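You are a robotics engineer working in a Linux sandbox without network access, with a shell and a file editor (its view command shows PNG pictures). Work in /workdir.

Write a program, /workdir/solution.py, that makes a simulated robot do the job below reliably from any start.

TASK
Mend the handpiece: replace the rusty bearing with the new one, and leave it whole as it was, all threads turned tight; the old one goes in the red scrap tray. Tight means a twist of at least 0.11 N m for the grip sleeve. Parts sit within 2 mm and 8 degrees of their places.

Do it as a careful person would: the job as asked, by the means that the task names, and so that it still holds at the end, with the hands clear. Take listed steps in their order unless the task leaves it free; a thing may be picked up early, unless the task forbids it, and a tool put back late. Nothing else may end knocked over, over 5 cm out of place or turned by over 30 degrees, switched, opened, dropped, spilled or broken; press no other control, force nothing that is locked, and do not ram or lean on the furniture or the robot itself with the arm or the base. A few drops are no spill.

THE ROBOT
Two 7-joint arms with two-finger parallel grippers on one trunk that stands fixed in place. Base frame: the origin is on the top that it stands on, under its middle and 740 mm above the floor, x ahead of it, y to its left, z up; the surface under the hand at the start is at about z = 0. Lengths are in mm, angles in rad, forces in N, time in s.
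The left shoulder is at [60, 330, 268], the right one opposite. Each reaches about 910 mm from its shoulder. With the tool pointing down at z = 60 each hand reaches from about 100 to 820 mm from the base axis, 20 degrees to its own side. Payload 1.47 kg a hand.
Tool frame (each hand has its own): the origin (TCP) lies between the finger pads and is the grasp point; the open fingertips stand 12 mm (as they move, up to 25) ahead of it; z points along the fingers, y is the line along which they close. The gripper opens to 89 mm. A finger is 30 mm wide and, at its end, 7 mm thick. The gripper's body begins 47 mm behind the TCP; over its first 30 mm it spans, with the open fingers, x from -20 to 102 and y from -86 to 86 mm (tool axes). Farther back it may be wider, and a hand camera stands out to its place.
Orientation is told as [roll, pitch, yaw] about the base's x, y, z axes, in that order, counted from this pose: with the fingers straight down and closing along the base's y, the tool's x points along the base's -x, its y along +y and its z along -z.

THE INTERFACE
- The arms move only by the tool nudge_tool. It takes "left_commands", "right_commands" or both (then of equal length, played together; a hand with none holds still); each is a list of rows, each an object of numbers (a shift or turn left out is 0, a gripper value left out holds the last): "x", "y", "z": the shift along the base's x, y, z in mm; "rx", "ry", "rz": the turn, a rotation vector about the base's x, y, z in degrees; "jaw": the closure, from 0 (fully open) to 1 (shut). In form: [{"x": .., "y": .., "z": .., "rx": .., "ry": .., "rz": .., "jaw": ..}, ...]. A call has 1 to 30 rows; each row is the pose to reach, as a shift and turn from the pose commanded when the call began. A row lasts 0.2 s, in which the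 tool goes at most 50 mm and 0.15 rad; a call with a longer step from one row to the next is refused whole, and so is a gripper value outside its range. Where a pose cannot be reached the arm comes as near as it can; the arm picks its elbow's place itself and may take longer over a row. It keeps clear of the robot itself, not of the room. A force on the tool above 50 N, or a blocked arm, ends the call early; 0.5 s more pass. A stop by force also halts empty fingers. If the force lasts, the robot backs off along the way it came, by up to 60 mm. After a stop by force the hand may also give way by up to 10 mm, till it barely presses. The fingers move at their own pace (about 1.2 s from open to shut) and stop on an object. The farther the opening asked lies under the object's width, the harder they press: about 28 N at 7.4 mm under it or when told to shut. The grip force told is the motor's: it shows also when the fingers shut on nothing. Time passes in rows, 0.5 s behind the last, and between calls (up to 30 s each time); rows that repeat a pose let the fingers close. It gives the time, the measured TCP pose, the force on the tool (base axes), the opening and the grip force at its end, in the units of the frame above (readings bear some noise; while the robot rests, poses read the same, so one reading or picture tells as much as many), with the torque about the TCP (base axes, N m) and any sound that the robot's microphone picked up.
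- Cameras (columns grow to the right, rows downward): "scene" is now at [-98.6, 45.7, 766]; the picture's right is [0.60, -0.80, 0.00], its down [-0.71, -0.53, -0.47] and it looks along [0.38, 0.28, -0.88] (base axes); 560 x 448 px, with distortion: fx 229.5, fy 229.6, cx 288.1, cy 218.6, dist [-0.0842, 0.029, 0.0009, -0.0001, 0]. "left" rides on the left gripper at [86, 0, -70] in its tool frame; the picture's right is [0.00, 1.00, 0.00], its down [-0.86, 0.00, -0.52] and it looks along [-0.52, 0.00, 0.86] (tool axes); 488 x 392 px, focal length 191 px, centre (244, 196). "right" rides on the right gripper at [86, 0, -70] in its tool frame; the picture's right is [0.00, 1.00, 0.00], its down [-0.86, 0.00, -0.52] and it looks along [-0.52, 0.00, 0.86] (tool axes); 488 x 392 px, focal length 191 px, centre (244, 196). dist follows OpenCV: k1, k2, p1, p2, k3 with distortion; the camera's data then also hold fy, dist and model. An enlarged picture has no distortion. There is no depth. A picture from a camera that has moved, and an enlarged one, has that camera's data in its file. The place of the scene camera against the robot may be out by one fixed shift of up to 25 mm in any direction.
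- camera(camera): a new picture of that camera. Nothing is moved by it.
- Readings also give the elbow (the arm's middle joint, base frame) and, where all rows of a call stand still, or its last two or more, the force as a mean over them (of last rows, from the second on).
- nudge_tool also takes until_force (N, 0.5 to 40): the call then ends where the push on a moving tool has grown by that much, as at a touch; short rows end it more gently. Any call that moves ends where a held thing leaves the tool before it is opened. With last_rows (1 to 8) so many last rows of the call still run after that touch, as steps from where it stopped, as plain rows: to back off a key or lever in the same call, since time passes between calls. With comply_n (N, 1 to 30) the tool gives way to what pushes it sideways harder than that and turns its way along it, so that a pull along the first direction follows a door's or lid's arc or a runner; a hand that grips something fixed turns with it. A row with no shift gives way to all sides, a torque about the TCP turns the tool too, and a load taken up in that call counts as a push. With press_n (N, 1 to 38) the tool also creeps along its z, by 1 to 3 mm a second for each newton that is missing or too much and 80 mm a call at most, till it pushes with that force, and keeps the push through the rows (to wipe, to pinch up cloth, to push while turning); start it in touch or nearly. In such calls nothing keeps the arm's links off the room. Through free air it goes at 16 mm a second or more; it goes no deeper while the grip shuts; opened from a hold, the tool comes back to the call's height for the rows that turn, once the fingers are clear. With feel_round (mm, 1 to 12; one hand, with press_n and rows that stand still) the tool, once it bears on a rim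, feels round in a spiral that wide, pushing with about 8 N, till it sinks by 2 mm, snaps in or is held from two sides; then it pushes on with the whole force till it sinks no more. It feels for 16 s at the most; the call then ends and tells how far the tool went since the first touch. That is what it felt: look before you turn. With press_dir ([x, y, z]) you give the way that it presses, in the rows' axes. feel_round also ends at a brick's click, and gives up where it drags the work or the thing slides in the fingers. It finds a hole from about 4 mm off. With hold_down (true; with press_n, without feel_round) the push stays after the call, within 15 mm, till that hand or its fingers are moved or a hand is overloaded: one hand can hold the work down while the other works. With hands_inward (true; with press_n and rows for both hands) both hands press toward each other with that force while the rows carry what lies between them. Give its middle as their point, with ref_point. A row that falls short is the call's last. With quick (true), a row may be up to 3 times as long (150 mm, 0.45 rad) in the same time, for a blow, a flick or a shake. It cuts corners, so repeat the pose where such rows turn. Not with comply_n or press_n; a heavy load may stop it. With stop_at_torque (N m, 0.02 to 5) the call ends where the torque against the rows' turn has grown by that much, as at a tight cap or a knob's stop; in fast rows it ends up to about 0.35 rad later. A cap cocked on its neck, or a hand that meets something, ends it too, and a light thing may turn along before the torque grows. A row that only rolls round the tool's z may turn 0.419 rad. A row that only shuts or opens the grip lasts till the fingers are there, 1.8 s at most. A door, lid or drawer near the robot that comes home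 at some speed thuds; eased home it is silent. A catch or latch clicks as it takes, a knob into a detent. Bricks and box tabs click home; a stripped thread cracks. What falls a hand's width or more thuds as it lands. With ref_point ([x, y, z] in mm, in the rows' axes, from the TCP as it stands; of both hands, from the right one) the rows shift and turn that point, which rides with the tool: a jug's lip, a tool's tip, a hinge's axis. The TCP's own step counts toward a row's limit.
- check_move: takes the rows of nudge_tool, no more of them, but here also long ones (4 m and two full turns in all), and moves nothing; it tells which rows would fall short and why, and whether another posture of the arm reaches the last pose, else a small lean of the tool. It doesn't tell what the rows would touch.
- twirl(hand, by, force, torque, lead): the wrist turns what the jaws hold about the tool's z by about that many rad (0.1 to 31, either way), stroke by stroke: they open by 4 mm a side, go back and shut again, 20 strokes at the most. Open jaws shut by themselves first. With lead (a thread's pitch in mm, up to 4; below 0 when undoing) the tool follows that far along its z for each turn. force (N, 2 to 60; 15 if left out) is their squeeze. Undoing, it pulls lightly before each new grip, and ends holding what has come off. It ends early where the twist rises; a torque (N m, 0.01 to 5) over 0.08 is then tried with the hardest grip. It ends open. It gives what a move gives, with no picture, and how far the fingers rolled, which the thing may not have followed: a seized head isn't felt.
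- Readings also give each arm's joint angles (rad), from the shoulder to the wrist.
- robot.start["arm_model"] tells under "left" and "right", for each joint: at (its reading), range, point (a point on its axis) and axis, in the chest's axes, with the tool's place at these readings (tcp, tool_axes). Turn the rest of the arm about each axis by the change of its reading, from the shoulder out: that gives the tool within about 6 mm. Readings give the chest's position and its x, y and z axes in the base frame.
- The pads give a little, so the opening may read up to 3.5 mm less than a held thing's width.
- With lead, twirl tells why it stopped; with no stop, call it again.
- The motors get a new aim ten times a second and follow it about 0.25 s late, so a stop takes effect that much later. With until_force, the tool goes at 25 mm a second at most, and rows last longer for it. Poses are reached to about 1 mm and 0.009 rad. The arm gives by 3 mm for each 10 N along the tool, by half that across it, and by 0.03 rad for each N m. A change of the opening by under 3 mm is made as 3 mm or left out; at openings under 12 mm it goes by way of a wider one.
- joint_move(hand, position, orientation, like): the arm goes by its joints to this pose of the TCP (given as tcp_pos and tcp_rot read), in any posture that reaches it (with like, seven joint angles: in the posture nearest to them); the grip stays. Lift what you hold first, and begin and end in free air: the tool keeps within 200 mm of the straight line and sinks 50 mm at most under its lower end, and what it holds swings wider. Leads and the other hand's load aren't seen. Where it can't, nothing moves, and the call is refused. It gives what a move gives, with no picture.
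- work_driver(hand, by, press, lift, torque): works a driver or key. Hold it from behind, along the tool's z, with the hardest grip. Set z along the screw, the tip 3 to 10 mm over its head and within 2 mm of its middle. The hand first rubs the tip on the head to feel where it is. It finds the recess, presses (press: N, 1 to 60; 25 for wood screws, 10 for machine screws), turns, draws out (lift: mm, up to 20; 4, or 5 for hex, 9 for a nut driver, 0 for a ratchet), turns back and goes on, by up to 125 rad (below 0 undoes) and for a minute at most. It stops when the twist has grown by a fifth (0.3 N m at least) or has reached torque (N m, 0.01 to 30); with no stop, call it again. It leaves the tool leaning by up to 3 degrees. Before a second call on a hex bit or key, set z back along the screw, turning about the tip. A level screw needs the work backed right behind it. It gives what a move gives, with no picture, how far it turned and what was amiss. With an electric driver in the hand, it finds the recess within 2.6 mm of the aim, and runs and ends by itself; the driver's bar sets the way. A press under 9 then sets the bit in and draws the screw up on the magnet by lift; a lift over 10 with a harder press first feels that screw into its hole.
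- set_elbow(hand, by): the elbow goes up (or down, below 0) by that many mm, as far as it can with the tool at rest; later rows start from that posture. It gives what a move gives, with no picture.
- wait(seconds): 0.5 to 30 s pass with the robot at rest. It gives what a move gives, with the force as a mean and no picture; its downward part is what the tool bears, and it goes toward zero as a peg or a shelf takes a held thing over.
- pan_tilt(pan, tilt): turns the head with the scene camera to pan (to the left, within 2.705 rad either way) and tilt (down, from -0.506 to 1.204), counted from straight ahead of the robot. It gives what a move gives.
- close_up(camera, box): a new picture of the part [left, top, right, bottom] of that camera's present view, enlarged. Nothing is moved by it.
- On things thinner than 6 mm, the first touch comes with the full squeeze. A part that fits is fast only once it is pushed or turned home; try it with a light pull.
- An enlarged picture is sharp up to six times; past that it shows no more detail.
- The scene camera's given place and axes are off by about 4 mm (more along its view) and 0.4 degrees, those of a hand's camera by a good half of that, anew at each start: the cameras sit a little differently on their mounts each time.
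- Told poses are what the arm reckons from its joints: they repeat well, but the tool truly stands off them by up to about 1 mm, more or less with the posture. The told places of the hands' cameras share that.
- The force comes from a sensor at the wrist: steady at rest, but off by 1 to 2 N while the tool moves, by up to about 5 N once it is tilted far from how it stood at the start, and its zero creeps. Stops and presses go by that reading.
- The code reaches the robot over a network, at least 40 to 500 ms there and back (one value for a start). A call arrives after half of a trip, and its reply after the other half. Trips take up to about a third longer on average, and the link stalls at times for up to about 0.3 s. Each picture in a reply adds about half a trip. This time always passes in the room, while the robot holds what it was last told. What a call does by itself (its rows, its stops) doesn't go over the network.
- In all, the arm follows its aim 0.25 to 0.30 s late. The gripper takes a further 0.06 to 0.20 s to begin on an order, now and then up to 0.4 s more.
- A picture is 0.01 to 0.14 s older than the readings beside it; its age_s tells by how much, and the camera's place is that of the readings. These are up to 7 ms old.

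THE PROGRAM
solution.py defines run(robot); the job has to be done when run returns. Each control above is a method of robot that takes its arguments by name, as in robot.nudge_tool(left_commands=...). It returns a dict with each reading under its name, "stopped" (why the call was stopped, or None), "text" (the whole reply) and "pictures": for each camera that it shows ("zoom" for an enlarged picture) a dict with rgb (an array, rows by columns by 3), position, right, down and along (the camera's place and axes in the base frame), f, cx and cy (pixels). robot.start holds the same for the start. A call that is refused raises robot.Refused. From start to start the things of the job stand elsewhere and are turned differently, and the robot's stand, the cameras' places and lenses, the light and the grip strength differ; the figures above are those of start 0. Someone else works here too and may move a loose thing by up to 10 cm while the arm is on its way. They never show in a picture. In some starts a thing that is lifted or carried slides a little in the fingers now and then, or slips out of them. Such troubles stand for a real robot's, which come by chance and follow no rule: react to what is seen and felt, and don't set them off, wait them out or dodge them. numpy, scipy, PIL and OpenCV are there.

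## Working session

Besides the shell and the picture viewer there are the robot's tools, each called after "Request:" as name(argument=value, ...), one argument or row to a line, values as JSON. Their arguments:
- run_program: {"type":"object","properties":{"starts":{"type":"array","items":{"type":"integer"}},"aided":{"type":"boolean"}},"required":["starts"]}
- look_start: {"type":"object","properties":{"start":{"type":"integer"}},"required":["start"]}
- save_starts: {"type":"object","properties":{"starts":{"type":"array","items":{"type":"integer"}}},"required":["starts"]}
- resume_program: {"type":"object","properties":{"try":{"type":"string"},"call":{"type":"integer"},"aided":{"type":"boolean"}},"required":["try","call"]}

Start 0 reads:
time_s: 0.0
left_tcp_pos: [290.8, 412.8, 444.3]
left_tcp_rot: [0.0, 0.002, 0.0]
left_force: [0.0, 0.0, 0.0]
left_wrist_torque: [0.0, 0.0, 0.0]
left_opening: 88.7
left_grasp_force: 0.1
left_joint angles: [-0.963, -0.738, 0.307, 1.981, 0.215, 1.869, 2.473]
left_elbow: [-17.9, 189.0, 518.1]
right_tcp_pos: [316.9, 48.5, 427.1]
right_tcp_rot: [0.0, 0.0, 0.0]
right_force: [0.0, 0.0, 0.0]
right_wrist_torque: [0.0, 0.0, 0.0]
right_opening: 88.7
right_grasp_force: 0.0
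right_joint angles: [0.885, -0.014, 0.089, 1.482, 0.002, 1.674, -2.168]
right_elbow: [86.8, -290.1, 561.8]
chest position: [-0.0, -0.1, 268.0]
chest axes: [[1.0, 0.0, 0.0], [0.0, 1.0, 0.0], [0.0, 0.0, 1.0]]
head pan, tilt: [0.639, 1.084]
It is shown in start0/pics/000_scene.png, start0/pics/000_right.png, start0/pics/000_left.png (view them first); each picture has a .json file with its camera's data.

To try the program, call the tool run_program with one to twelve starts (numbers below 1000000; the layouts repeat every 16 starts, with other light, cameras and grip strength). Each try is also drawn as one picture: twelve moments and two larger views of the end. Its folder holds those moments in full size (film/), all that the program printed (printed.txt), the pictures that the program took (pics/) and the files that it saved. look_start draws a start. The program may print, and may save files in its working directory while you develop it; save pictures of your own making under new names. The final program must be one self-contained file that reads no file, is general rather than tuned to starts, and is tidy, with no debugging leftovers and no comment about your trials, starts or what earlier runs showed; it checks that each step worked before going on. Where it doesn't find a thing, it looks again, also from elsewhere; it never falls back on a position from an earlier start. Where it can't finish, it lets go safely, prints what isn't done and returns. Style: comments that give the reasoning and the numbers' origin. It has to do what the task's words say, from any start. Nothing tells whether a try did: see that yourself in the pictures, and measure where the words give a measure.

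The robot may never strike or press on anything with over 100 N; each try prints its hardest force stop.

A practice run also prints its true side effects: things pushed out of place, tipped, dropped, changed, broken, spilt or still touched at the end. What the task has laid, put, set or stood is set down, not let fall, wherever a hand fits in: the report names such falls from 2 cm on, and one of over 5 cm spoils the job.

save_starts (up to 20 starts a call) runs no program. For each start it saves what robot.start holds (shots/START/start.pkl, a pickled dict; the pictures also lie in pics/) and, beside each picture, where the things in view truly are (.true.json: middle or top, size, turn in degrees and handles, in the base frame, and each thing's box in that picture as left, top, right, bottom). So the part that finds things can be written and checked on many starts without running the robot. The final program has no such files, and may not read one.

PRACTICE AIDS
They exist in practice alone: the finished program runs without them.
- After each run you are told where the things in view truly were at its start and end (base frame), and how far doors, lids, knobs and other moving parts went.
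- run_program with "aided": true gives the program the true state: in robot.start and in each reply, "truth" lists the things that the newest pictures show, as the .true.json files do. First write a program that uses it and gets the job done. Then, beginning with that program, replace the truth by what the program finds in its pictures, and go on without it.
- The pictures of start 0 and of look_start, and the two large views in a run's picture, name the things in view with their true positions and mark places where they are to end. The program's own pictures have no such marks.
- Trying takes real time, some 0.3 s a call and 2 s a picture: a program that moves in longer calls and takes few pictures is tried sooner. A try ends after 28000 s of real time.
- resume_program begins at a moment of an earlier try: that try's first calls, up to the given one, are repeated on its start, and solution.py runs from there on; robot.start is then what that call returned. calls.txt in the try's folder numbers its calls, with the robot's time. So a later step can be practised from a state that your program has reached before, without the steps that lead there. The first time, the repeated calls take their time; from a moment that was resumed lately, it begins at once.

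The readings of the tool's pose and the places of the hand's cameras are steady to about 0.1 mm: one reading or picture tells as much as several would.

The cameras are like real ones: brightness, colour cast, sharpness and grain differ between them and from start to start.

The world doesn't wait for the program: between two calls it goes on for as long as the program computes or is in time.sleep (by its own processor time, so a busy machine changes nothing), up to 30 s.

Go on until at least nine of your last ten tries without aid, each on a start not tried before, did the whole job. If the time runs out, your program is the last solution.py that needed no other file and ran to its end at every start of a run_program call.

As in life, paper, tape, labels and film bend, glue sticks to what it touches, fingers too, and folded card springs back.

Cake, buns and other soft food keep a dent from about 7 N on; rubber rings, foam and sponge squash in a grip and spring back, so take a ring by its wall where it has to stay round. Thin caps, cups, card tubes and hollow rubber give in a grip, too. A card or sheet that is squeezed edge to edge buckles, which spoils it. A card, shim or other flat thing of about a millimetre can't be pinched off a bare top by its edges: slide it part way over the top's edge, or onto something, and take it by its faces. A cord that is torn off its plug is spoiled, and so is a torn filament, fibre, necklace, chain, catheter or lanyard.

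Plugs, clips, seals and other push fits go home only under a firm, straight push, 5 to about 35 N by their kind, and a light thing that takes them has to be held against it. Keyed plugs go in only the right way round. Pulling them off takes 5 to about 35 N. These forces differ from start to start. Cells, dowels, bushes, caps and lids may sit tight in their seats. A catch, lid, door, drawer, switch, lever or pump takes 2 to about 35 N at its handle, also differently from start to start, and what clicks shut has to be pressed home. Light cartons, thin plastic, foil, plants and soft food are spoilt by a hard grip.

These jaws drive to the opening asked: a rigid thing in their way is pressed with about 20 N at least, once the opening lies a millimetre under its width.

```bash
cd /workdir; ls -laR . | head -50; cat start0/pics/*.json; nproc; free -g; python3 --version
```

```text
.:
total 16
drwxr-xr-x  4 agent agent 4096 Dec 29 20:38 .
drwxr-xr-x 22 root  root  4096 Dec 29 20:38 ..
drwxr-xr-x  2 agent agent 4096 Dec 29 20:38 pics
drwxr-xr-x  3 agent agent 4096 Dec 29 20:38 start0

./pics:
total 8
drwxr-xr-x 2 agent agent 4096 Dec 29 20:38 .
drwxr-xr-x 4 agent agent 4096 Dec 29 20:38 ..

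./start0:
total 12
drwxr-xr-x 3 agent agent 4096 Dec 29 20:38 .
drwxr-xr-x 4 agent agent 4096 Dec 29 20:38 ..
drwxr-xr-x 2 agent agent 4096 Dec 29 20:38 pics

./start0/pics:
total 864
drwxr-xr-x 2 agent agent   4096 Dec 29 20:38 .
drwxr-xr-x 3 agent agent   4096 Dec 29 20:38 ..
-rw-r--r-- 1 agent agent    193 Jan  1  1970 000_left.json
-rw-r--r-- 1 agent agent 240152 Jan  1  1970 000_left.png
-rw-r--r-- 1 agent agent    193 Jan  1  1970 000_right.json
-rw-r--r-- 1 agent agent 284399 Jan  1  1970 000_right.png
-rw-r--r-- 1 agent agent    271 Jan  1  1970 000_scene.json
-rw-r--r-- 1 agent agent 332583 Jan  1  1970 000_scene.png
{"position": [206.3, 413.2, 514.0], "right": [0.0014, 1.0, 0.0004], "down": [0.8561, -0.0014, 0.5169], "along": [0.5169, -0.0004, -0.8561], "f": 191.0, "cx": 244.0, "cy": 196.0, "age_s": 0.097}{"position": [230.7, 48.8, 496.4], "right": [0.0015, 1.0, -0.0001], "down": [0.8555, -0.0012, 0.5178], "along": [0.5178, -0.0008, -0.8555], "f": 191.0, "cx": 244.0, "cy": 196.0, "age_s": 0.106}{"position": [-98.6, 45.7, 766.0], "right": [0.5969, -0.8023, 0.0], "down": [-0.7088, -0.5273, -0.4686], "along": [0.376, 0.2797, -0.8834], "f": 229.5, "cx": 288.1, "cy": 218.6, "fy": 229.6, "dist": [-0.0842, 0.029, 0.0009, -0.0001, 0], "model": "radial", "age_s": 0.099}2
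               total        used        free      shared  buff/cache   available
Mem:               3           0           3           0           0           3
Swap:              0           0           0
Python 3.13.15
```

View /workdir/start0/pics/000_scene.png

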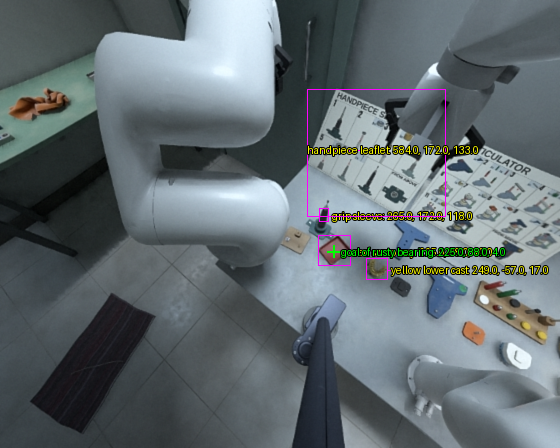

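View /workdir/start0/pics/000_right.png

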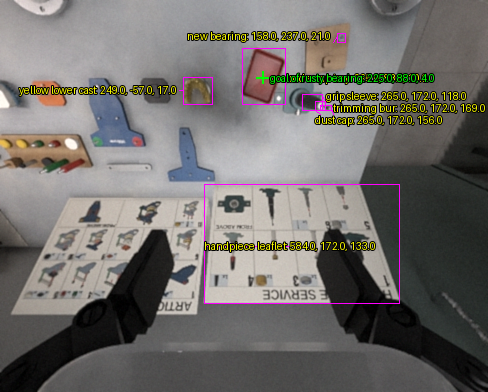

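View /workdir/start0/pics/000_left.png

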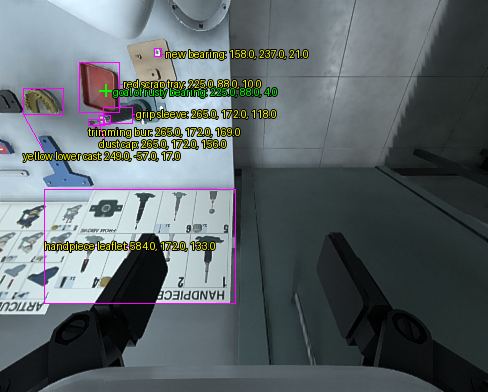

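Request:
save_starts(
  starts=[0,1,2,3,4,5,6,7,8,9,10,11,12,13,14,15],
)

```text
shots/0: start.pkl, pics/000_scene.true.json, pics/000_right.true.json, pics/000_left.true.json
shots/1: start.pkl, pics/000_scene.true.json, pics/000_right.true.json, pics/000_left.true.json
shots/2: start.pkl, pics/000_scene.true.json, pics/000_right.true.json, pics/000_left.true.json
shots/3: start.pkl, pics/000_scene.true.json, pics/000_right.true.json, pics/000_left.true.json
shots/4: start.pkl, pics/000_scene.true.json, pics/000_right.true.json, pics/000_left.true.json
shots/5: start.pkl, pics/000_scene.true.json, pics/000_right.true.json, pics/000_left.true.json
shots/6: start.pkl, pics/000_scene.true.json, pics/000_right.true.json, pics/000_left.true.json
shots/7: start.pkl, pics/000_scene.true.json, pics/000_right.true.json, pics/000_left.true.json
shots/8: start.pkl, pics/000_scene.true.json, pics/000_right.true.json, pics/000_left.true.json
shots/9: start.pkl, pics/000_scene.true.json, pics/000_right.true.json, pics/000_left.true.json
shots/10: start.pkl, pics/000_scene.true.json, pics/000_right.true.json, pics/000_left.true.json
shots/11: start.pkl, pics/000_scene.true.json, pics/000_right.true.json, pics/000_left.true.json
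shots/12: start.pkl, pics/000_scene.true.json, pics/000_right.true.json, pics/000_left.true.json
shots/13: start.pkl, pics/000_scene.true.json, pics/000_right.true.json, pics/000_left.true.json
shots/14: start.pkl, pics/000_scene.true.json, pics/000_right.true.json, pics/000_left.true.json
shots/15: start.pkl, pics/000_scene.true.json, pics/000_right.true.json, pics/000_left.true.json
```

```bash
cd /workdir; ls -R shots | head -40; cat shots/0/pics/*.true.json; python3 -c "
import pickle,pprint
d=pickle.load(open('shots/0/start.pkl','rb'))
for k,v in d.items():
    if k=='pictures': 
        for c,p in v.items(): print(c,{a:(b.shape if a=='rgb' else b) for a,b in p.items()})
    else: print(k,':',v)
"; pip list 2>/dev/null
```

```text
shots:
0
1
10
11
12
13
14
15
2
3
4
5
6
7
8
9

shots/0:
pics
start.pkl

shots/0/pics:
000_left.json
000_left.png
000_left.true.json
000_right.json
000_right.png
000_right.true.json
000_scene.json
000_scene.png
000_scene.true.json

shots/1:
pics
start.pkl

shots/1/pics:
000_left.json
000_left.png
{"time_s": 0.0, "things": [{"name": "new bearing", "centre": [158.0, 237.0, 21.0], "size": [13.0, 12.0, 5.0], "yaw": -82.0, "tilt": 0, "foot_top_z": [18.0, 23.0], "box": [154, 48, 161, 56]}, {"name": "trimming bur", "centre": [265.0, 172.0, 169.0], "size": [6.0, 6.0, 52.0], "yaw": -90.0, "tilt": 0, "foot_top_z": [143.0, 195.0], "box": [88, 119, 104, 125]}, {"name": "grip sleeve", "centre": [265.0, 172.0, 118.0], "size": [25.0, 24.0, 64.0], "yaw": -90.0, "tilt": 0, "foot_top_z": [86.0, 150.0], "box": [103, 107, 132, 123]}, {"name": "dust cap", "centre": [265.0, 172.0, 156.0], "size": [13.0, 13.0, 10.0], "yaw": -90.0, "tilt": 0, "foot_top_z": [151.0, 161.0], "box": [99, 115, 110, 124]}, {"name": "scrap", "top": [225.0, 88.0, 4.0], "size": [84.0, 64.0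], "yaw": -18.0}, {"name": "red scrap tray", "centre": [225.0, 88.0, 10.0], "size": [90.0, 70.0, 20.0], "yaw": -18.0, "tilt": 0, "foot_top_z": [0.0, 20.0], "box": [79, 62, 119, 112]}, {"name": "yellow lower cast", "centre": [249.0, -57.0, 17.0], "size": [59.0, 54.0, 33.0], "yaw": -90.0, "tilt": 0, "foot_top_z": [0.0, 33.0], "box": [23, 88, 63, 114]}, {"name": "handpiece leaflet", "centre": [584.0, 172.0, 133.0], "size": [420.0, 193.0, 265.0], "yaw": -90.0, "tilt": 0, "foot_top_z": [0.0, 265.0], "box": [44, 189, 235, 303]}]}{"time_s": 0.0, "things": [{"name": "new bearing", "centre": [158.0, 237.0, 21.0], "size": [13.0, 12.0, 5.0], "yaw": -82.0, "tilt": 0, "foot_top_z": [18.0, 23.0], "box": [337, 33, 345, 42]}, {"name": "trimming bur", "centre": [265.0, 172.0, 169.0], "size": [6.0, 6.0, 52.0], "yaw": -90.0, "tilt": 0, "foot_top_z": [143.0, 195.0], "box": [320, 105, 331, 110]}, {"name": "grip sleeve", "centre": [265.0, 172.0, 118.0], "size": [25.0, 24.0, 64.0], "yaw": -90.0, "tilt": 0, "foot_top_z": [86.0, 150.0], "box": [302, 94, 322, 110]}, {"name": "dust cap", "centre": [265.0, 172.0, 156.0], "size": [13.0, 13.0, 10.0], "yaw": -90.0, "tilt": 0, "foot_top_z": [151.0, 161.0], "box": [315, 101, 325, 110]}, {"name": "scrap", "top": [225.0, 88.0, 4.0], "size": [84.0, 64.0], "yaw": -18.0}, {"name": "red scrap tray", "centre": [225.0, 88.0, 10.0], "size": [90.0, 70.0, 20.0], "yaw": -18.0, "tilt": 0, "foot_top_z": [0.0, 20.0], "box": [242, 48, 285, 104]}, {"name": "yellow lower cast", "centre": [249.0, -57.0, 17.0], "size": [59.0, 54.0, 33.0], "yaw": -90.0, "tilt": 0, "foot_top_z": [0.0, 33.0], "box": [183, 77, 212, 104]}, {"name": "handpiece leaflet", "centre": [584.0, 172.0, 133.0], "size": [420.0, 193.0, 265.0], "yaw": -90.0, "tilt": 0, "foot_top_z": [0.0, 265.0], "box": [204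, 184, 399, 303]}]}{"time_s": 0.0, "things": [{"name": "new bearing", "centre": [158.0, 237.0, 21.0], "size": [13.0, 12.0, 5.0], "yaw": -82.0, "tilt": 0, "foot_top_z": [18.0, 23.0]}, {"name": "trimming bur", "centre": [265.0, 172.0, 169.0], "size": [6.0, 6.0, 52.0], "yaw": -90.0, "tilt": 0, "foot_top_z": [143.0, 195.0]}, {"name": "grip sleeve", "centre": [265.0, 172.0, 118.0], "size": [25.0, 24.0, 64.0], "yaw": -90.0, "tilt": 0, "foot_top_z": [86.0, 150.0], "box": [319, 208, 328, 221]}, {"name": "dust cap", "centre": [265.0, 172.0, 156.0], "size": [13.0, 13.0, 10.0], "yaw": -90.0, "tilt": 0, "foot_top_z": [151.0, 161.0]}, {"name": "scrap", "top": [225.0, 88.0, 4.0], "size": [84.0, 64.0], "yaw": -18.0}, {"name": "red scrap tray", "centre": [225.0, 88.0, 10.0], "size": [90.0, 70.0, 20.0], "yaw": -18.0, "tilt": 0, "foot_top_z": [0.0, 20.0], "box": [318, 235, 350, 265]}, {"name": "yellow lower cast", "centre": [249.0, -57.0, 17.0], "size": [59.0, 54.0, 33.0], "yaw": -90.0, "tilt": 0, "foot_top_z": [0.0, 33.0], "box": [366, 258, 387, 279]}, {"name": "handpiece leaflet", "centre": [584.0, 172.0, 133.0], "size": [420.0, 193.0, 265.0], "yaw": -90.0, "tilt": 0, "foot_top_z": [0.0, 265.0], "box": [307, 89, 445, 216]}]}stopped : None
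text : time_s: 0.0
left_tcp_pos: [290.8, 412.8, 444.3]
left_tcp_rot: [0.0, 0.002, 0.0]
left_force: [0.0, 0.0, 0.0]
left_wrist_torque: [0.0, 0.0, 0.0]
left_opening: 88.7
left_grasp_force: 0.1
left_joint angles: [-0.963, -0.738, 0.307, 1.981, 0.215, 1.869, 2.473]
left_elbow: [-17.9, 189.0, 518.1]
right_tcp_pos: [316.9, 48.5, 427.1]
right_tcp_rot: [0.0, 0.0, 0.0]
right_force: [0.0, 0.0, 0.0]
right_wrist_torque: [0.0, 0.0, 0.0]
right_opening: 88.7
right_grasp_force: 0.0
right_joint angles: [0.885, -0.014, 0.089, 1.482, 0.002, 1.674, -2.168]
right_elbow: [86.8, -290.1, 561.8]
chest position: [-0.0, -0.1, 268.0]
chest axes: [[1.0, 0.0, 0.0], [0.0, 1.0, 0.0], [0.0, 0.0, 1.0]]
head pan, tilt: [0.639, 1.084]
time_s : 0.0
left_tcp_pos : [290.8, 412.8, 444.3]
left_tcp_rot : [0.0, 0.002, 0.0]
left_force : [0.0, 0.0, 0.0]
left_wrist_torque : [0.0, 0.0, 0.0]
left_opening : 88.7
left_grasp_force : 0.1
left_joint angles : [-0.963, -0.738, 0.307, 1.981, 0.215, 1.869, 2.473]
left_elbow : [-17.9, 189.0, 518.1]
right_tcp_pos : [316.9, 48.5, 427.1]
right_tcp_rot : [0.0, 0.0, 0.0]
right_force : [0.0, 0.0, 0.0]
right_wrist_torque : [0.0, 0.0, 0.0]
right_opening : 88.7
right_grasp_force : 0.0
right_joint angles : [0.885, -0.014, 0.089, 1.482, 0.002, 1.674, -2.168]
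right_elbow : [86.8, -290.1, 561.8]
chest position : [-0.0, -0.1, 268.0]
chest axes : [[1.0, 0.0, 0.0], [0.0, 1.0, 0.0], [0.0, 0.0, 1.0]]
head pan, tilt : [0.639, 1.084]
scene {'position': array([-98.6,  45.7, 766. ]), 'right': array([ 0.5969, -0.8023,  0.    ]), 'down': array([-0.7088, -0.5273, -0.4686]), 'along': array([ 0.376 ,  0.2797, -0.8834]), 'f': 229.5, 'cx': 288.1, 'cy': 218.6, 'fy': 229.6, 'dist': array([-0.0842,  0.029 ,  0.0009, -0.0001,  0.    ]), 'model': 'radial', 'age_s': 0.099, 'rgb': (448, 560, 3)}
right {'position': array([230.7,  48.8, 496.4]), 'right': array([ 1.5e-03,  1.0e+00, -1.0e-04]), 'down': array([ 0.8555, -0.0012,  0.5178]), 'along': array([ 5.178e-01, -8.000e-04, -8.555e-01]), 'f': 191.0, 'cx': 244.0, 'cy': 196.0, 'age_s': 0.106, 'rgb': (392, 488, 3)}
left {'position': array([206.3, 413.2, 514. ]), 'right': array([1.4e-03, 1.0e+00, 4.0e-04]), 'down': array([ 0.8561, -0.0014,  0.5169]), 'along': array([ 5.169e-01, -4.000e-04, -8.561e-01]), 'f': 191.0, 'cx': 244.0, 'cy': 196.0, 'age_s': 0.097, 'rgb': (392, 488, 3)}
arm_model : {'left': {'at': [-0.96307, -0.73845, 0.30788, 1.98147, 0.21433, 1.86872, 2.47261], 'range': [[-3.05433, 3.05433], [-2.02458, 2.05949], [-3.05433, 3.05433], [-0.05236, 3.15905], [-3.05433, 3.05433], [-1.65806, 3.10669], [-3.05433, 3.05433]], 'point': [[60.0, 330.0, 0.0], [60.0, 330.0, 0.0], [-52.6, 168.1, 216.7], [-18.4, 189.4, 250.4], [231.4, 365.5, 423.1], [231.4, 365.5, 423.1], [291.0, 412.7, 326.1]], 'axis': [[0.0, 0.0, -1.0], [-0.821, 0.571, 0.0], [0.3844, 0.5527, -0.7395], [-0.6544, 0.7281, 0.204], [-0.7505, -0.5924, -0.2929], [-0.6198, 0.7848, 0.0007], [0.0009, -0.0002, 1.0]], 'slides': [False, False, False, False, False, False, False], 'tcp': [290.9, 412.7, 176.3], 'tool_axes': [[-1.0, 0.0005, 0.0009], [0.0005,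 1.0, 0.0002], [-0.0009, 0.0002, -1.0]]}, 'right': {'at': [0.88418, -0.01344, 0.08936, 1.48144, 0.00105, 1.67342, -2.16787], 'range': [[-3.05433, 3.05433], [-2.02458, 2.05949], [-3.05433, 3.05433], [-0.05236, 3.15905], [-3.05433, 3.05433], [-1.65806, 3.10669], [-3.05433, 3.05433]], 'point': [[60.0, -330.0, 0.0], [60.0, -330.0, 0.0], [57.5, -333.0, 293.0], [87.0, -289.6, 293.7], [274.1, -14.4, 405.9], [274.1, -14.4, 405.9], [316.8, 48.4, 308.9]], 'axis': [[0.0, 0.0, 1.0], [-0.7734, 0.634, 0.0], [-0.0085, -0.0104, 0.9999], [-0.8268, 0.5624, -0.0012], [0.5594, 0.8226, 0.1025], [-0.8269, 0.5624, -0.0002], [0.0002, -0.0001, -1.0]], 'slides': [False, False, False, False, False, False, False], 'tcp': [316.9, 48.4, 159.1], 'tool_axes': [[-1.0, 0.0002, -0.0002], [0.0002, 1.0, -0.0001], [0.0002, -0.0001, -1.0]]}}
```

```bash
cd /workdir; python3 -c "
import pickle,json
for s in range(16):
    d=pickle.load(open(f'shots/{s}/start.pkl','rb'))
    print('==',s,d['left_tcp_pos'],d['left_tcp_rot'],d['right_tcp_pos'],d['right_tcp_rot'],d['head pan, tilt'],d['pictures']['scene']['position'],d['chest position'])
    seen={}
    for c in ['scene','left','right']:
        for t in json.load(open(f'shots/{s}/pics/000_{c}.true.json'))['things']:
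            seen[t['name']]=t
    for k,t in seen.items(): print('   ',k,t.get('centre',t.get('top')),t['size'],t['yaw'],t.get('foot_top_z'))
"
python3 -c "
import numpy,scipy,cv2,PIL;print(numpy.__version__,scipy.__version__,cv2.__version__,PIL.__version__)
import matplotlib"
python3 -c "
from PIL import Image
W=Image.new('RGB',(560*4,448*4))
for s in range(16):
    W.paste(Image.open(f'/workdir/shots/{s}/pics/000_scene.png'),(560*(s%4),448*(s//4)))
W.save('/workdir/pics/all_scene.png')
"
```

```text
== 0 [290.8, 412.8, 444.3] [0.0, 0.002, 0.0] [316.9, 48.5, 427.1] [0.0, 0.0, 0.0] [0.639, 1.084] [-98.6  45.7 766. ] [-0.0, -0.1, 268.0]
    new bearing [158.0, 237.0, 21.0] [13.0, 12.0, 5.0] -82.0 [18.0, 23.0]
    trimming bur [265.0, 172.0, 169.0] [6.0, 6.0, 52.0] -90.0 [143.0, 195.0]
    grip sleeve [265.0, 172.0, 118.0] [25.0, 24.0, 64.0] -90.0 [86.0, 150.0]
    dust cap [265.0, 172.0, 156.0] [13.0, 13.0, 10.0] -90.0 [151.0, 161.0]
    scrap [225.0, 88.0, 4.0] [84.0, 64.0] -18.0 None
    red scrap tray [225.0, 88.0, 10.0] [90.0, 70.0, 20.0] -18.0 [0.0, 20.0]
    yellow lower cast [249.0, -57.0, 17.0] [59.0, 54.0, 33.0] -90.0 [0.0, 33.0]
    handpiece leaflet [584.0, 172.0, 133.0] [420.0, 193.0, 265.0] -90.0 [0.0, 265.0]
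== 1 [314.1, 415.1, 477.2] [0.002, 0.0, 0.003] [463.0, 3.3, 370.5] [0.0, 0.0, -0.002] [0.543, 1.107] [-96.3  38.4 764.3] [-0.1, -0.0, 268.0]
    trimming bur [265.0, 172.0, 169.0] [6.0, 6.0, 52.0] -90.0 [143.0, 195.0]
    grip sleeve [265.0, 172.0, 118.0] [25.0, 24.0, 64.0] -90.0 [86.0, 150.0]
    dust cap [265.0, 172.0, 156.0] [13.0, 13.0, 10.0] -90.0 [151.0, 161.0]
    scrap [187.0, 152.0, 4.0] [84.0, 64.0] -180.0 None
    handpiece leaflet [586.0, 171.0, 133.0] [420.0, 193.0, 265.0] -90.0 [0.0, 265.0]
    upper articulator frame [403.0, -100.0, 10.0] [128.0, 145.0, 20.0] -90.0 [0.0, 20.0]
    yellow lower cast [249.0, -57.0, 17.0] [59.0, 54.0, 33.0] -90.0 [0.0, 33.0]
    articulator leaflet [629.0, -270.0, 133.0] [420.0, 193.0, 265.0] -90.0 [0.0, 265.0]
== 2 [322.9, 383.2, 441.5] [0.0, 0.0, 0.0] [390.5, 27.8, 403.4] [0.0, 0.0, 0.0] [0.312, 1.031] [-82.8  24.9 770.2] [-0.0, -0.0, 267.9]
    new bearing [291.0, 329.0, 21.0] [13.0, 12.0, 5.0] -75.0 [18.0, 23.0]
    trimming bur [265.0, 172.0, 169.0] [6.0, 6.0, 52.0] -90.0 [143.0, 195.0]
    grip sleeve [265.0, 172.0, 118.0] [25.0, 24.0, 64.0] -90.0 [86.0, 150.0]
    dust cap [265.0, 172.0, 156.0] [13.0, 13.0, 10.0] -90.0 [151.0, 161.0]
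    scrap [350.0, 180.0, 4.0] [84.0, 64.0] -91.0 None
    handpiece leaflet [584.0, 172.0, 133.0] [420.0, 193.0, 265.0] -90.0 [0.0, 265.0]
    upper articulator frame [403.0, -100.0, 10.0] [128.0, 145.0, 20.0] -90.0 [0.0, 20.0]
    yellow lower cast [249.0, -57.0, 17.0] [59.0, 54.0, 33.0] -90.0 [0.0, 33.0]
    red scrap tray [350.0, 180.0, 10.0] [90.0, 70.0, 20.0] -91.0 [0.0, 20.0]
    parts board [312.0, 312.0, 13.0] [84.0, 76.0, 26.0] -75.0 [0.0, 26.0]
== 3 [366.7, 518.7, 377.6] [0.0, 0.0, 0.001] [317.3, 44.9, 450.8] [0.0, 0.0, 0.0] [0.398, 1.11] [-91.8  28.7 763.9] [0.1, -0.2, 268.1]
    new bearing [284.0, 269.0, 21.0] [13.0, 12.0, 5.0] -53.0 [18.0, 23.0]
    grip sleeve [265.0, 172.0, 118.0] [25.0, 24.0, 64.0] -90.0 [86.0, 150.0]
    dust cap [265.0, 172.0, 156.0] [13.0, 13.0, 10.0] -90.0 [151.0, 161.0]
    scrap [196.0, 107.0, 4.0] [84.0, 64.0] 47.0 None
== 4 [67.8, 730.2, 462.4] [0.0, 0.001, 0.0] [315.4, 57.5, 440.2] [0.0, 0.0, 0.0] [1.093, 0.916] [-118.3   80.4  779.9] [0.0, 0.0, 268.2]
    grip sleeve [215.0, 422.0, 118.0] [25.0, 24.0, 64.0] -90.0 [86.0, 150.0]
    dust cap [215.0, 422.0, 156.0] [13.0, 13.0, 10.0] -90.0 [151.0, 161.0]
    scrap [106.0, 592.0, 4.0] [84.0, 64.0] 3.0 None
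    lower articulator frame [250.0, -20.0, 14.0] [128.0, 150.0, 27.0] -90.0 [0.0, 27.0]
    red post [364.0, -136.0, 50.0] [16.0, 16.0, 79.0] -90.0 [10.0, 89.0]
    articulator leaflet [579.0, -20.0, 133.0] [420.0, 193.0, 265.0] -90.0 [0.0, 265.0]
    upper articulator frame [353.0, 150.0, 10.0] [128.0, 145.0, 20.0] -90.0 [0.0, 20.0]
    cross bar [385.0, -20.0, 4.0] [124.0, 20.0, 8.0] -90.0 [0.0, 8.0]
== 5 [309.7, 412.9, 468.7] [0.0, 0.0, 0.0] [391.7, 8.4, 433.0] [0.0, 0.0, 0.0] [0.326, 1.042] [-83.9  25.6 769.3] [-0.1, -0.2, 268.0]
    new bearing [320.0, 312.0, 21.0] [13.0, 12.0, 5.0] -75.0 [18.0, 23.0]
    trimming bur [265.0, 172.0, 169.0] [6.0, 6.0, 52.0] -90.0 [143.0, 195.0]
    grip sleeve [265.0, 172.0, 118.0] [25.0, 24.0, 64.0] -90.0 [86.0, 150.0]
    dust cap [265.0, 172.0, 156.0] [13.0, 13.0, 10.0] -90.0 [151.0, 161.0]
    scrap [339.0, 105.0, 4.0] [84.0, 64.0] -142.0 None
    red scrap tray [339.0, 105.0, 10.0] [90.0, 70.0, 20.0] -142.0 [0.0, 20.0]
    upper articulator frame [403.0, -100.0, 10.0] [128.0, 145.0, 20.0] -90.0 [0.0, 20.0]
    handpiece leaflet [618.0, 167.0, 133.0] [420.0, 193.0, 265.0] -91.0 [0.0, 265.0]
    yellow lower cast [249.0, -57.0, 17.0] [59.0, 54.0, 33.0] -90.0 [0.0, 33.0]
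== 6 [386.2, 402.1, 398.9] [0.0, 0.0, 0.0] [462.8, 7.6, 372.8] [0.0, -0.002, 0.0] [0.131, 1.122] [-87.8   9.5 763.1] [-0.0, 0.1, 267.9]
    new bearing [311.0, 246.0, 21.0] [13.0, 12.0, 5.0] -69.0 [18.0, 23.0]
    trimming bur [265.0, 172.0, 169.0] [6.0, 6.0, 52.0] -90.0 [143.0, 195.0]
    grip sleeve [265.0, 172.0, 118.0] [25.0, 24.0, 64.0] -90.0 [86.0, 150.0]
    dust cap [265.0, 172.0, 156.0] [13.0, 13.0, 10.0] -90.0 [151.0, 161.0]
    scrap [214.0, 94.0, 4.0] [84.0, 64.0] 42.0 None
    handpiece leaflet [609.0, 172.0, 133.0] [420.0, 193.0, 265.0] -88.0 [0.0, 265.0]
    upper articulator frame [403.0, -100.0, 10.0] [128.0, 145.0, 20.0] -90.0 [0.0, 20.0]
    yellow lower cast [249.0, -57.0, 17.0] [59.0, 54.0, 33.0] -90.0 [0.0, 33.0]
    parts board [334.0, 232.0, 13.0] [84.0, 76.0, 26.0] -69.0 [0.0, 26.0]
    articulator leaflet [629.0, -270.0, 133.0] [420.0, 193.0, 265.0] -90.0 [0.0, 265.0]
== 7 [322.2, 425.7, 380.6] [0.0, 0.0, 0.0] [319.8, 11.2, 459.2] [0.0, 0.0, 0.002] [0.497, 1.079] [-92.4  36.6 766.3] [0.0, -0.0, 268.2]
    trimming bur [265.0, 172.0, 169.0] [6.0, 6.0, 52.0] -90.0 [143.0, 195.0]
    grip sleeve [265.0, 172.0, 118.0] [25.0, 24.0, 64.0] -90.0 [86.0, 150.0]
    dust cap [265.0, 172.0, 156.0] [13.0, 13.0, 10.0] -90.0 [151.0, 161.0]
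    scrap [233.0, 79.0, 4.0] [84.0, 64.0] -176.0 None
== 8 [298.9, 387.1, 432.7] [-0.002, 0.002, -0.003] [317.0, 47.4, 456.6] [0.0, 0.0, 0.0] [0.56, 1.033] [-91.5  43.1 770. ] [0.1, -0.1, 267.9]
    new bearing [211.0, 295.0, 21.0] [13.0, 12.0, 5.0] -84.0 [18.0, 23.0]
    trimming bur [265.0, 172.0, 169.0] [6.0, 6.0, 52.0] -90.0 [143.0, 195.0]
    grip sleeve [265.0, 172.0, 118.0] [25.0, 24.0, 64.0] -90.0 [86.0, 150.0]
    dust cap [265.0, 172.0, 156.0] [13.0, 13.0, 10.0] -90.0 [151.0, 161.0]
    scrap [302.0, 82.0, 4.0] [84.0, 64.0] -132.0 None
    parts board [229.0, 275.0, 13.0] [84.0, 76.0, 26.0] -84.0 [0.0, 26.0]
== 9 [343.3, 421.1, 371.8] [0.0, 0.0, 0.002] [316.1, 53.0, 392.5] [0.0, 0.0, 0.0] [0.62, 1.115] [-100.2   42.7  763.6] [-0.1, -0.1, 268.1]
    trimming bur [165.0, 172.0, 169.0] [6.0, 6.0, 52.0] -90.0 [143.0, 195.0]
    grip sleeve [165.0, 172.0, 118.0] [25.0, 24.0, 64.0] -90.0 [86.0, 150.0]
    dust cap [165.0, 172.0, 156.0] [13.0, 13.0, 10.0] -90.0 [151.0, 161.0]
    scrap [223.0, 96.0, 4.0] [84.0, 64.0] -143.0 None
    handpiece leaflet [507.0, 167.0, 133.0] [420.0, 193.0, 265.0] -90.0 [0.0, 265.0]
    red scrap tray [223.0, 96.0, 10.0] [90.0, 70.0, 20.0] -143.0 [0.0, 20.0]
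    upper articulator frame [303.0, -100.0, 10.0] [128.0, 145.0, 20.0] -90.0 [0.0, 20.0]
    yellow lower cast [149.0, -57.0, 17.0] [59.0, 54.0, 33.0] -90.0 [0.0, 33.0]
== 10 [186.1, 710.3, 412.4] [0.0, 0.0, 0.004] [318.9, 33.3, 447.8] [0.0, 0.0, 0.0] [0.354, 1.073] [-87.5  26.9 766.8] [-0.1, 0.1, 268.0]
    trimming bur [265.0, 222.0, 169.0] [6.0, 6.0, 52.0] -90.0 [143.0, 195.0]
    grip sleeve [265.0, 222.0, 118.0] [25.0, 24.0, 64.0] -90.0 [86.0, 150.0]
    dust cap [265.0, 222.0, 156.0] [13.0, 13.0, 10.0] -90.0 [151.0, 161.0]
    scrap [180.0, 204.0, 4.0] [84.0, 64.0] -161.0 None
    yellow lower cast [249.0, -7.0, 17.0] [59.0, 54.0, 33.0] -90.0 [0.0, 33.0]
== 11 [392.1, 454.4, 468.0] [0.0, 0.0, 0.0] [316.1, 52.1, 469.5] [0.0, 0.0, 0.002] [0.098, 1.112] [-86.5   7.1 763.9] [-0.0, 0.1, 267.9]
    trimming bur [265.0, 172.0, 169.0] [6.0, 6.0, 52.0] -90.0 [143.0, 195.0]
    grip sleeve [265.0, 172.0, 118.0] [25.0, 24.0, 64.0] -90.0 [86.0, 150.0]
    dust cap [265.0, 172.0, 156.0] [13.0, 13.0, 10.0] -90.0 [151.0, 161.0]
    scrap [228.0, 82.0, 4.0] [84.0, 64.0] 140.0 None
== 12 [363.3, 551.6, 464.7] [0.0, 0.0, 0.002] [315.4, 59.9, 449.1] [0.0, 0.0, -0.002] [0.239, 1.03] [-81.   19.2 770.2] [-0.1, -0.1, 267.9]
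    grip sleeve [265.0, 172.0, 118.0] [25.0, 24.0, 64.0] -90.0 [86.0, 150.0]
    dust cap [265.0, 172.0, 156.0] [13.0, 13.0, 10.0] -90.0 [151.0, 161.0]
    scrap [265.0, 59.0, 4.0] [84.0, 64.0] -90.0 None
    red scrap tray [265.0, 59.0, 10.0] [90.0, 70.0, 20.0] -90.0 [0.0, 20.0]
== 13 [303.5, 439.4, 399.7] [0.0, 0.0, 0.0] [319.9, 15.8, 449.7] [0.0, 0.0, 0.0] [0.555, 1.03] [-91.   42.8 770.1] [0.1, 0.1, 268.0]
    trimming bur [265.0, 222.0, 169.0] [6.0, 6.0, 52.0] -90.0 [143.0, 195.0]
    grip sleeve [265.0, 222.0, 118.0] [25.0, 24.0, 64.0] -90.0 [86.0, 150.0]
    dust cap [265.0, 222.0, 156.0] [13.0, 13.0, 10.0] -90.0 [151.0, 161.0]
    scrap [351.0, 201.0, 4.0] [84.0, 64.0] -133.0 None
    parts board [310.0, 336.0, 13.0] [84.0, 76.0, 26.0] -105.0 [0.0, 26.0]
    yellow lower cast [249.0, -7.0, 17.0] [59.0, 54.0, 33.0] -90.0 [0.0, 33.0]
== 14 [402.4, 513.7, 371.6] [0.0, 0.0, 0.002] [391.4, 9.6, 387.5] [0.0, 0.0, 0.002] [0.45, 1.082] [-91.   33.2 766. ] [-0.0, 0.1, 267.9]
    new bearing [234.0, 321.0, 21.0] [13.0, 12.0, 5.0] -109.0 [18.0, 23.0]
    trimming bur [265.0, 172.0, 169.0] [6.0, 6.0, 52.0] -90.0 [143.0, 195.0]
    grip sleeve [265.0, 172.0, 118.0] [25.0, 24.0, 64.0] -90.0 [86.0, 150.0]
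    dust cap [265.0, 172.0, 156.0] [13.0, 13.0, 10.0] -90.0 [151.0, 161.0]
    scrap [199.0, 114.0, 4.0] [84.0, 64.0] -81.0 None
    handpiece leaflet [584.0, 172.0, 133.0] [420.0, 193.0, 265.0] -90.0 [0.0, 265.0]
    upper articulator frame [403.0, -100.0, 10.0] [128.0, 145.0, 20.0] -90.0 [0.0, 20.0]
    yellow lower cast [249.0, -57.0, 17.0] [59.0, 54.0, 33.0] -90.0 [0.0, 33.0]
    black mounting plate [250.0, -152.0, 7.0] [58.0, 50.0, 13.0] -90.0 [0.0, 13.0]
    red scrap tray [199.0, 114.0, 10.0] [90.0, 70.0, 20.0] -81.0 [0.0, 20.0]
== 15 [349.5, 429.5, 438.2] [0.0, 0.0, 0.0] [318.8, 27.7, 451.9] [-0.003, 0.002, 0.0] [0.515, 1.035] [-89.6  39.7 769.8] [0.1, 0.1, 268.0]
    new bearing [191.0, 319.0, 21.0] [13.0, 12.0, 5.0] -93.0 [18.0, 23.0]
    trimming bur [265.0, 172.0, 169.0] [6.0, 6.0, 52.0] -90.0 [143.0, 195.0]
    grip sleeve [265.0, 172.0, 118.0] [25.0, 24.0, 64.0] -90.0 [86.0, 150.0]
    dust cap [265.0, 172.0, 156.0] [13.0, 13.0, 10.0] -90.0 [151.0, 161.0]
    scrap [351.0, 194.0, 4.0] [84.0, 64.0] -9.0 None
2.3.5 1.16.1 4.12.0 12.3.0Traceback (most recent call last):
  File "<string>", line 3, in <module>
    import matplotlib
ModuleNotFoundError: No module named 'matplotlib'
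```

View /workdir/pics/all_scene.png

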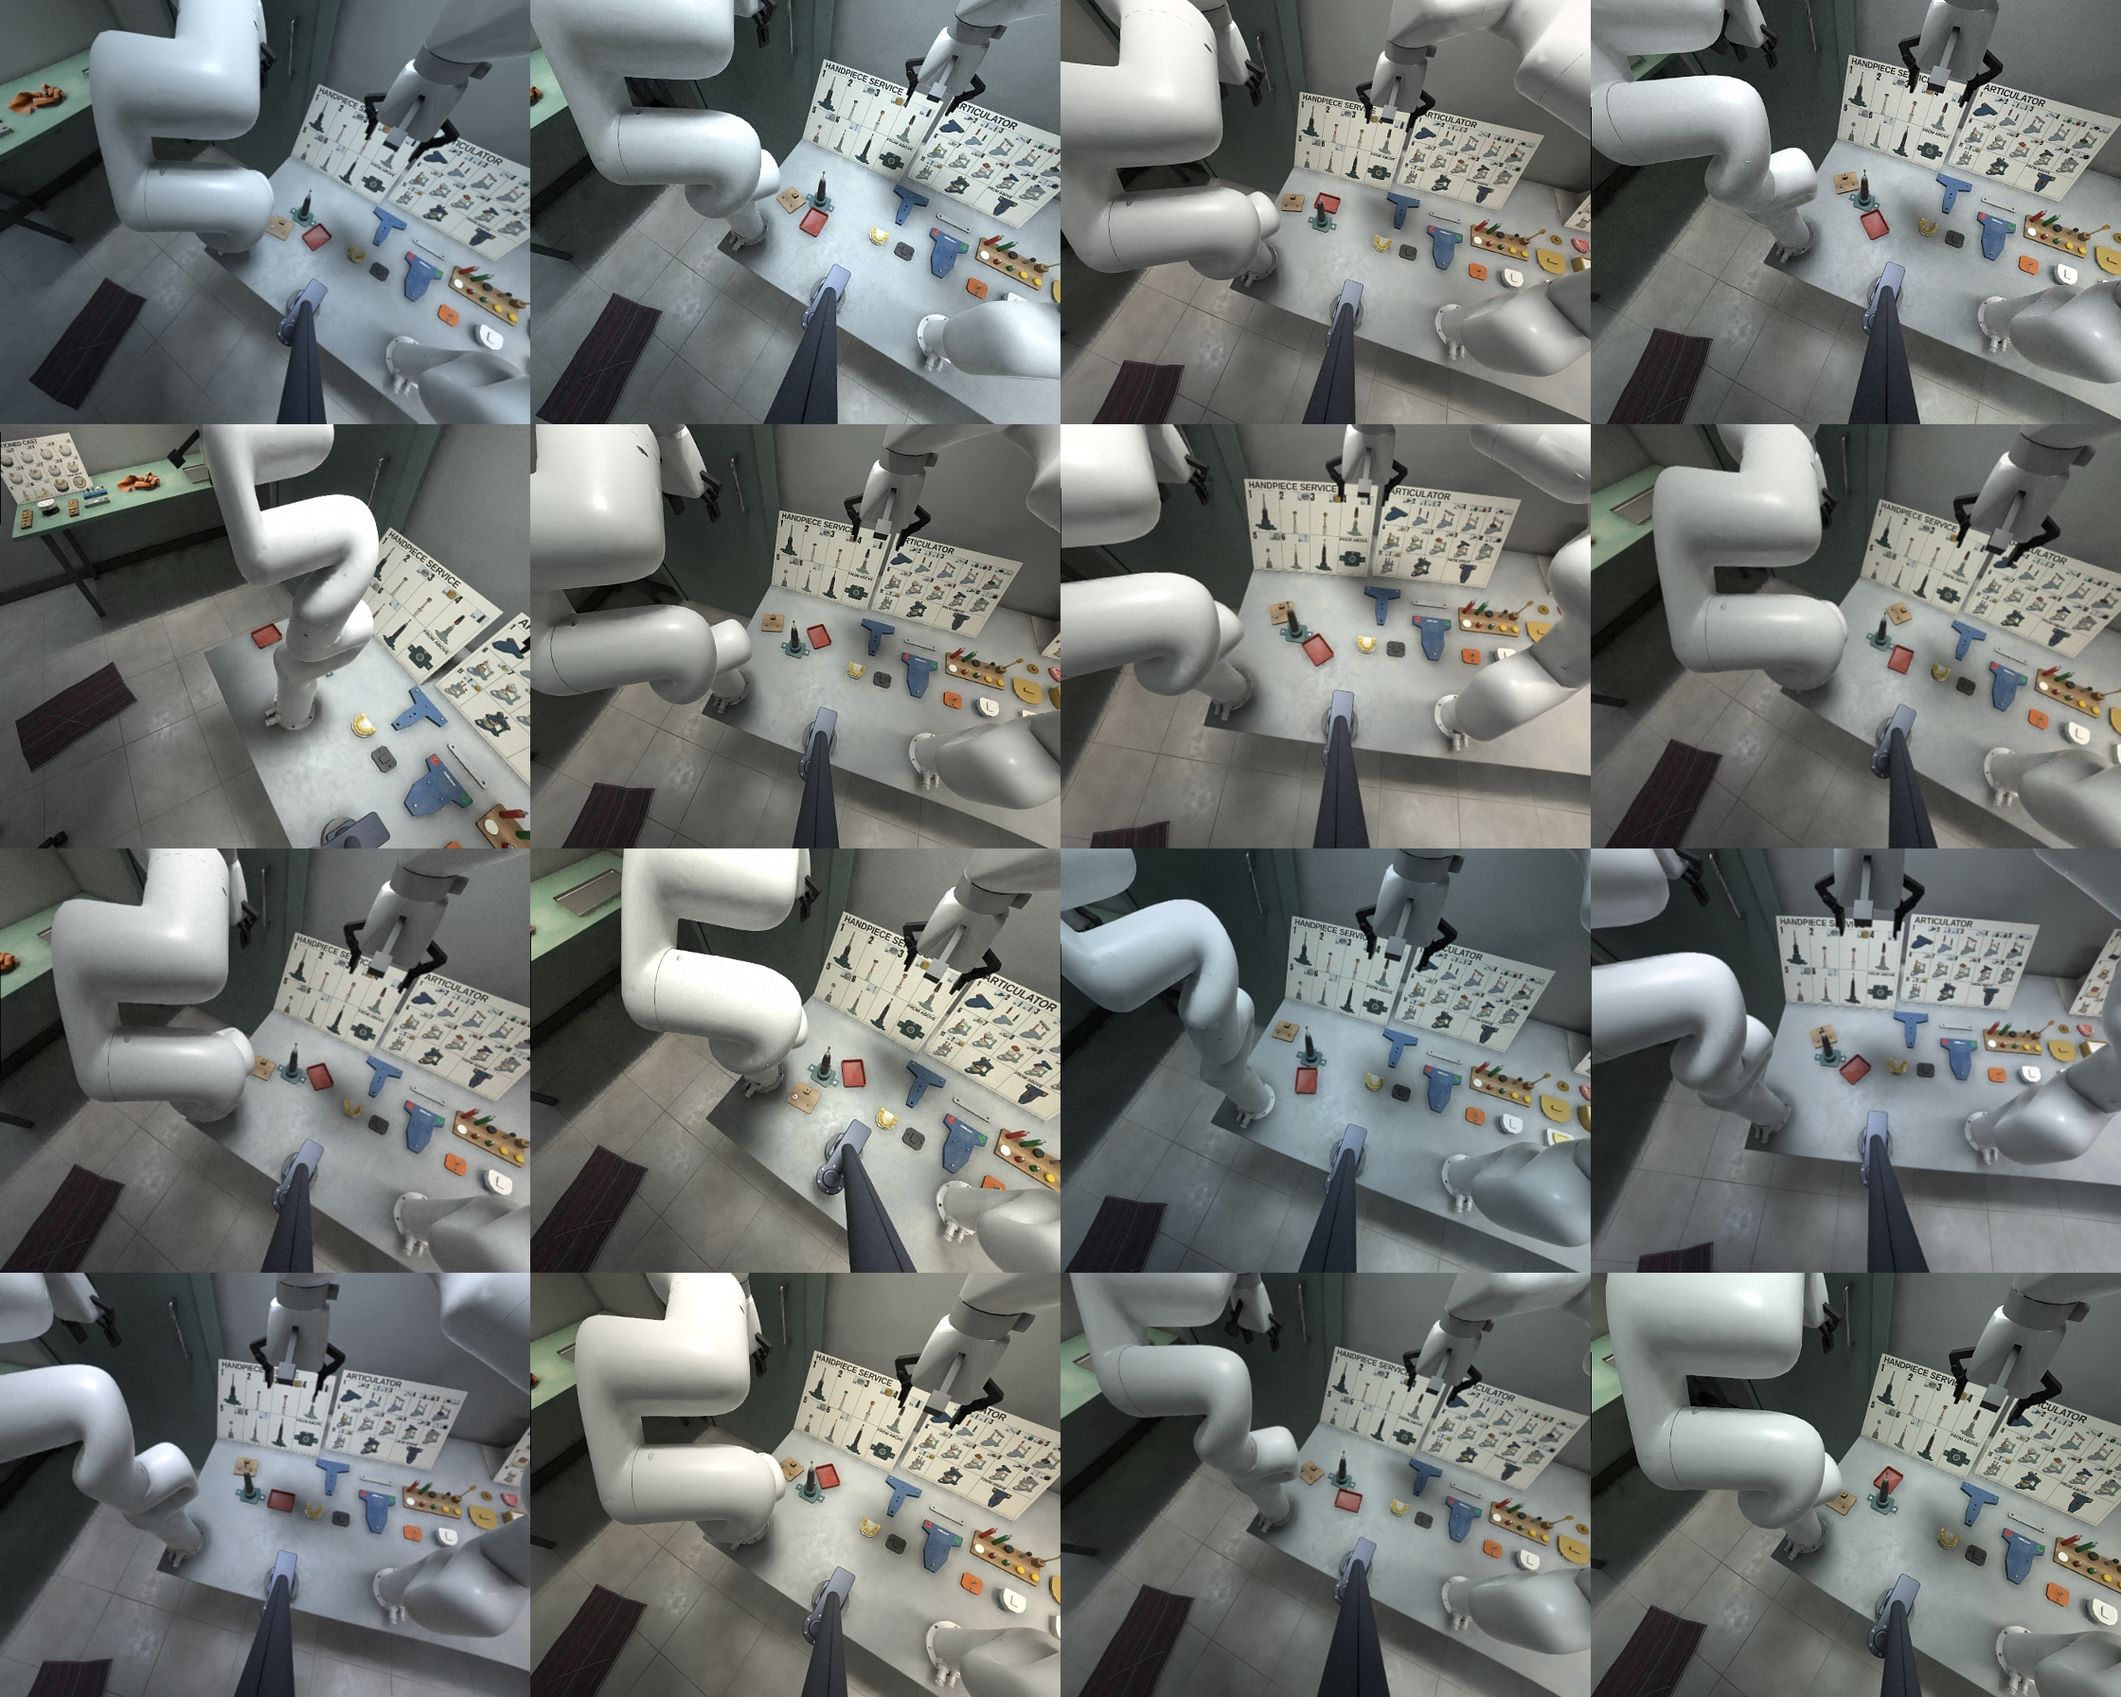

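```bash
cd /workdir; mkdir -p dev; cat > dev/base.py <<'EOF'
import math, time, pickle
import numpy as np, cv2
from scipy.spatial.transform import Rotation as Rot
R0 = np.diag([-1.0, 1.0, -1.0])
def rpy2R(rpy): return Rot.from_euler('xyz', rpy).as_matrix() @ R0
def R2rpy(R): return Rot.from_matrix(R @ R0.T).as_euler('xyz')
class Dev:
    def __init__(s, robot):
        s.r = robot; s.last = robot.start; s.n = 0
    def up(s, rep):
        if 'left_tcp_pos' in rep: s.last = rep
        return rep
    def pose(s, h): return np.array(s.last[h+'_tcp_pos'], float), rpy2R(s.last[h+'_tcp_rot'])
    def goto(s, h, p, R=None, jaw=None, step=40, **kw):
        for _ in range(5):
            p0, R0_ = s.pose(h)
            R1 = R0_ if R is None else R
            d = np.array(p) - p0; rv = Rot.from_matrix(R1 @ R0_.T).as_rotvec()
            n = max(1, math.ceil(np.linalg.norm(d)/step), math.ceil(np.linalg.norm(rv)/0.14))
            m = min(n, 30)
            rows = []
            for i in range(1, m+1):
                a = d*i/n; b = np.degrees(rv*i/n)
                row = dict(x=a[0], y=a[1], z=a[2], rx=b[0], ry=b[1], rz=b[2])
                row = {k: float(v) for k, v in row.items()}
                if jaw is not None: row['jaw'] = jaw
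                rows.append(row)
            rep = s.up(s.r.nudge_tool(**{h+'_commands': rows}, **kw))
            if m == n or rep['stopped']: return rep
    def save(s, pic, name):
        cv2.imwrite(name+'.png', cv2.cvtColor(np.array(pic['rgb']), cv2.COLOR_RGB2BGR))
        pickle.dump(pic, open(name+'.pkl', 'wb'))
    def zoom(s, cam, box, name=None):
        rep = s.r.close_up(camera=cam, box=[float(b) for b in box])
        pic = rep['pictures']['zoom']
        if name: s.save(pic, name)
        return pic
def proj(pic, P):
    d = np.asarray(P, float) - pic['position']
    z = d @ pic['along']
    return np.stack([pic['cx'] + pic['f']*(d @ pic['right'])/z, pic['cy'] + pic['f']*(d @ pic['down'])/z], -1)
EOF
cat dev/base.py > solution.py; cat >> solution.py <<'EOF'
def run(robot):
    d = Dev(robot)
    print(robot.start.keys())
    rep = d.goto('right', [330, -100, 427])
    print(rep.keys(), rep['text'], list(rep['pictures']))
    rep = d.up(robot.pan_tilt(pan=0.2, tilt=0.8))
    print(rep['text'], list(rep['pictures']))
    pic = robot.camera(camera='scene')['pictures']['scene']
    c = proj(pic, [584,172,133]); print(c)
    d.zoom('scene', [c[0]-70, c[1]-56, c[0]+70, c[1]+56], 'leaf')
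    # left hand: look at the leaflet
    rep = d.goto('left', [380, 172, 330], rpy2R([0,-0.3,0]))
    print(rep['text'])
    pic = robot.camera(camera='left')['pictures']['left']
    d.save(pic, 'leafl')
    for i,y in enumerate([330,225,120,15]):
        for j,(x,z) in enumerate([(625,180),(540,65)]):
            c = proj(pic, [x,y,z])
            p=d.zoom('left', [c[0]-45, c[1]-45, c[0]+45, c[1]+45], f'leaf{j}{i}')
    print({k:(v if k!='rgb' else v.shape) for k,v in p.items()})
EOF
```

```text
(no output)
```

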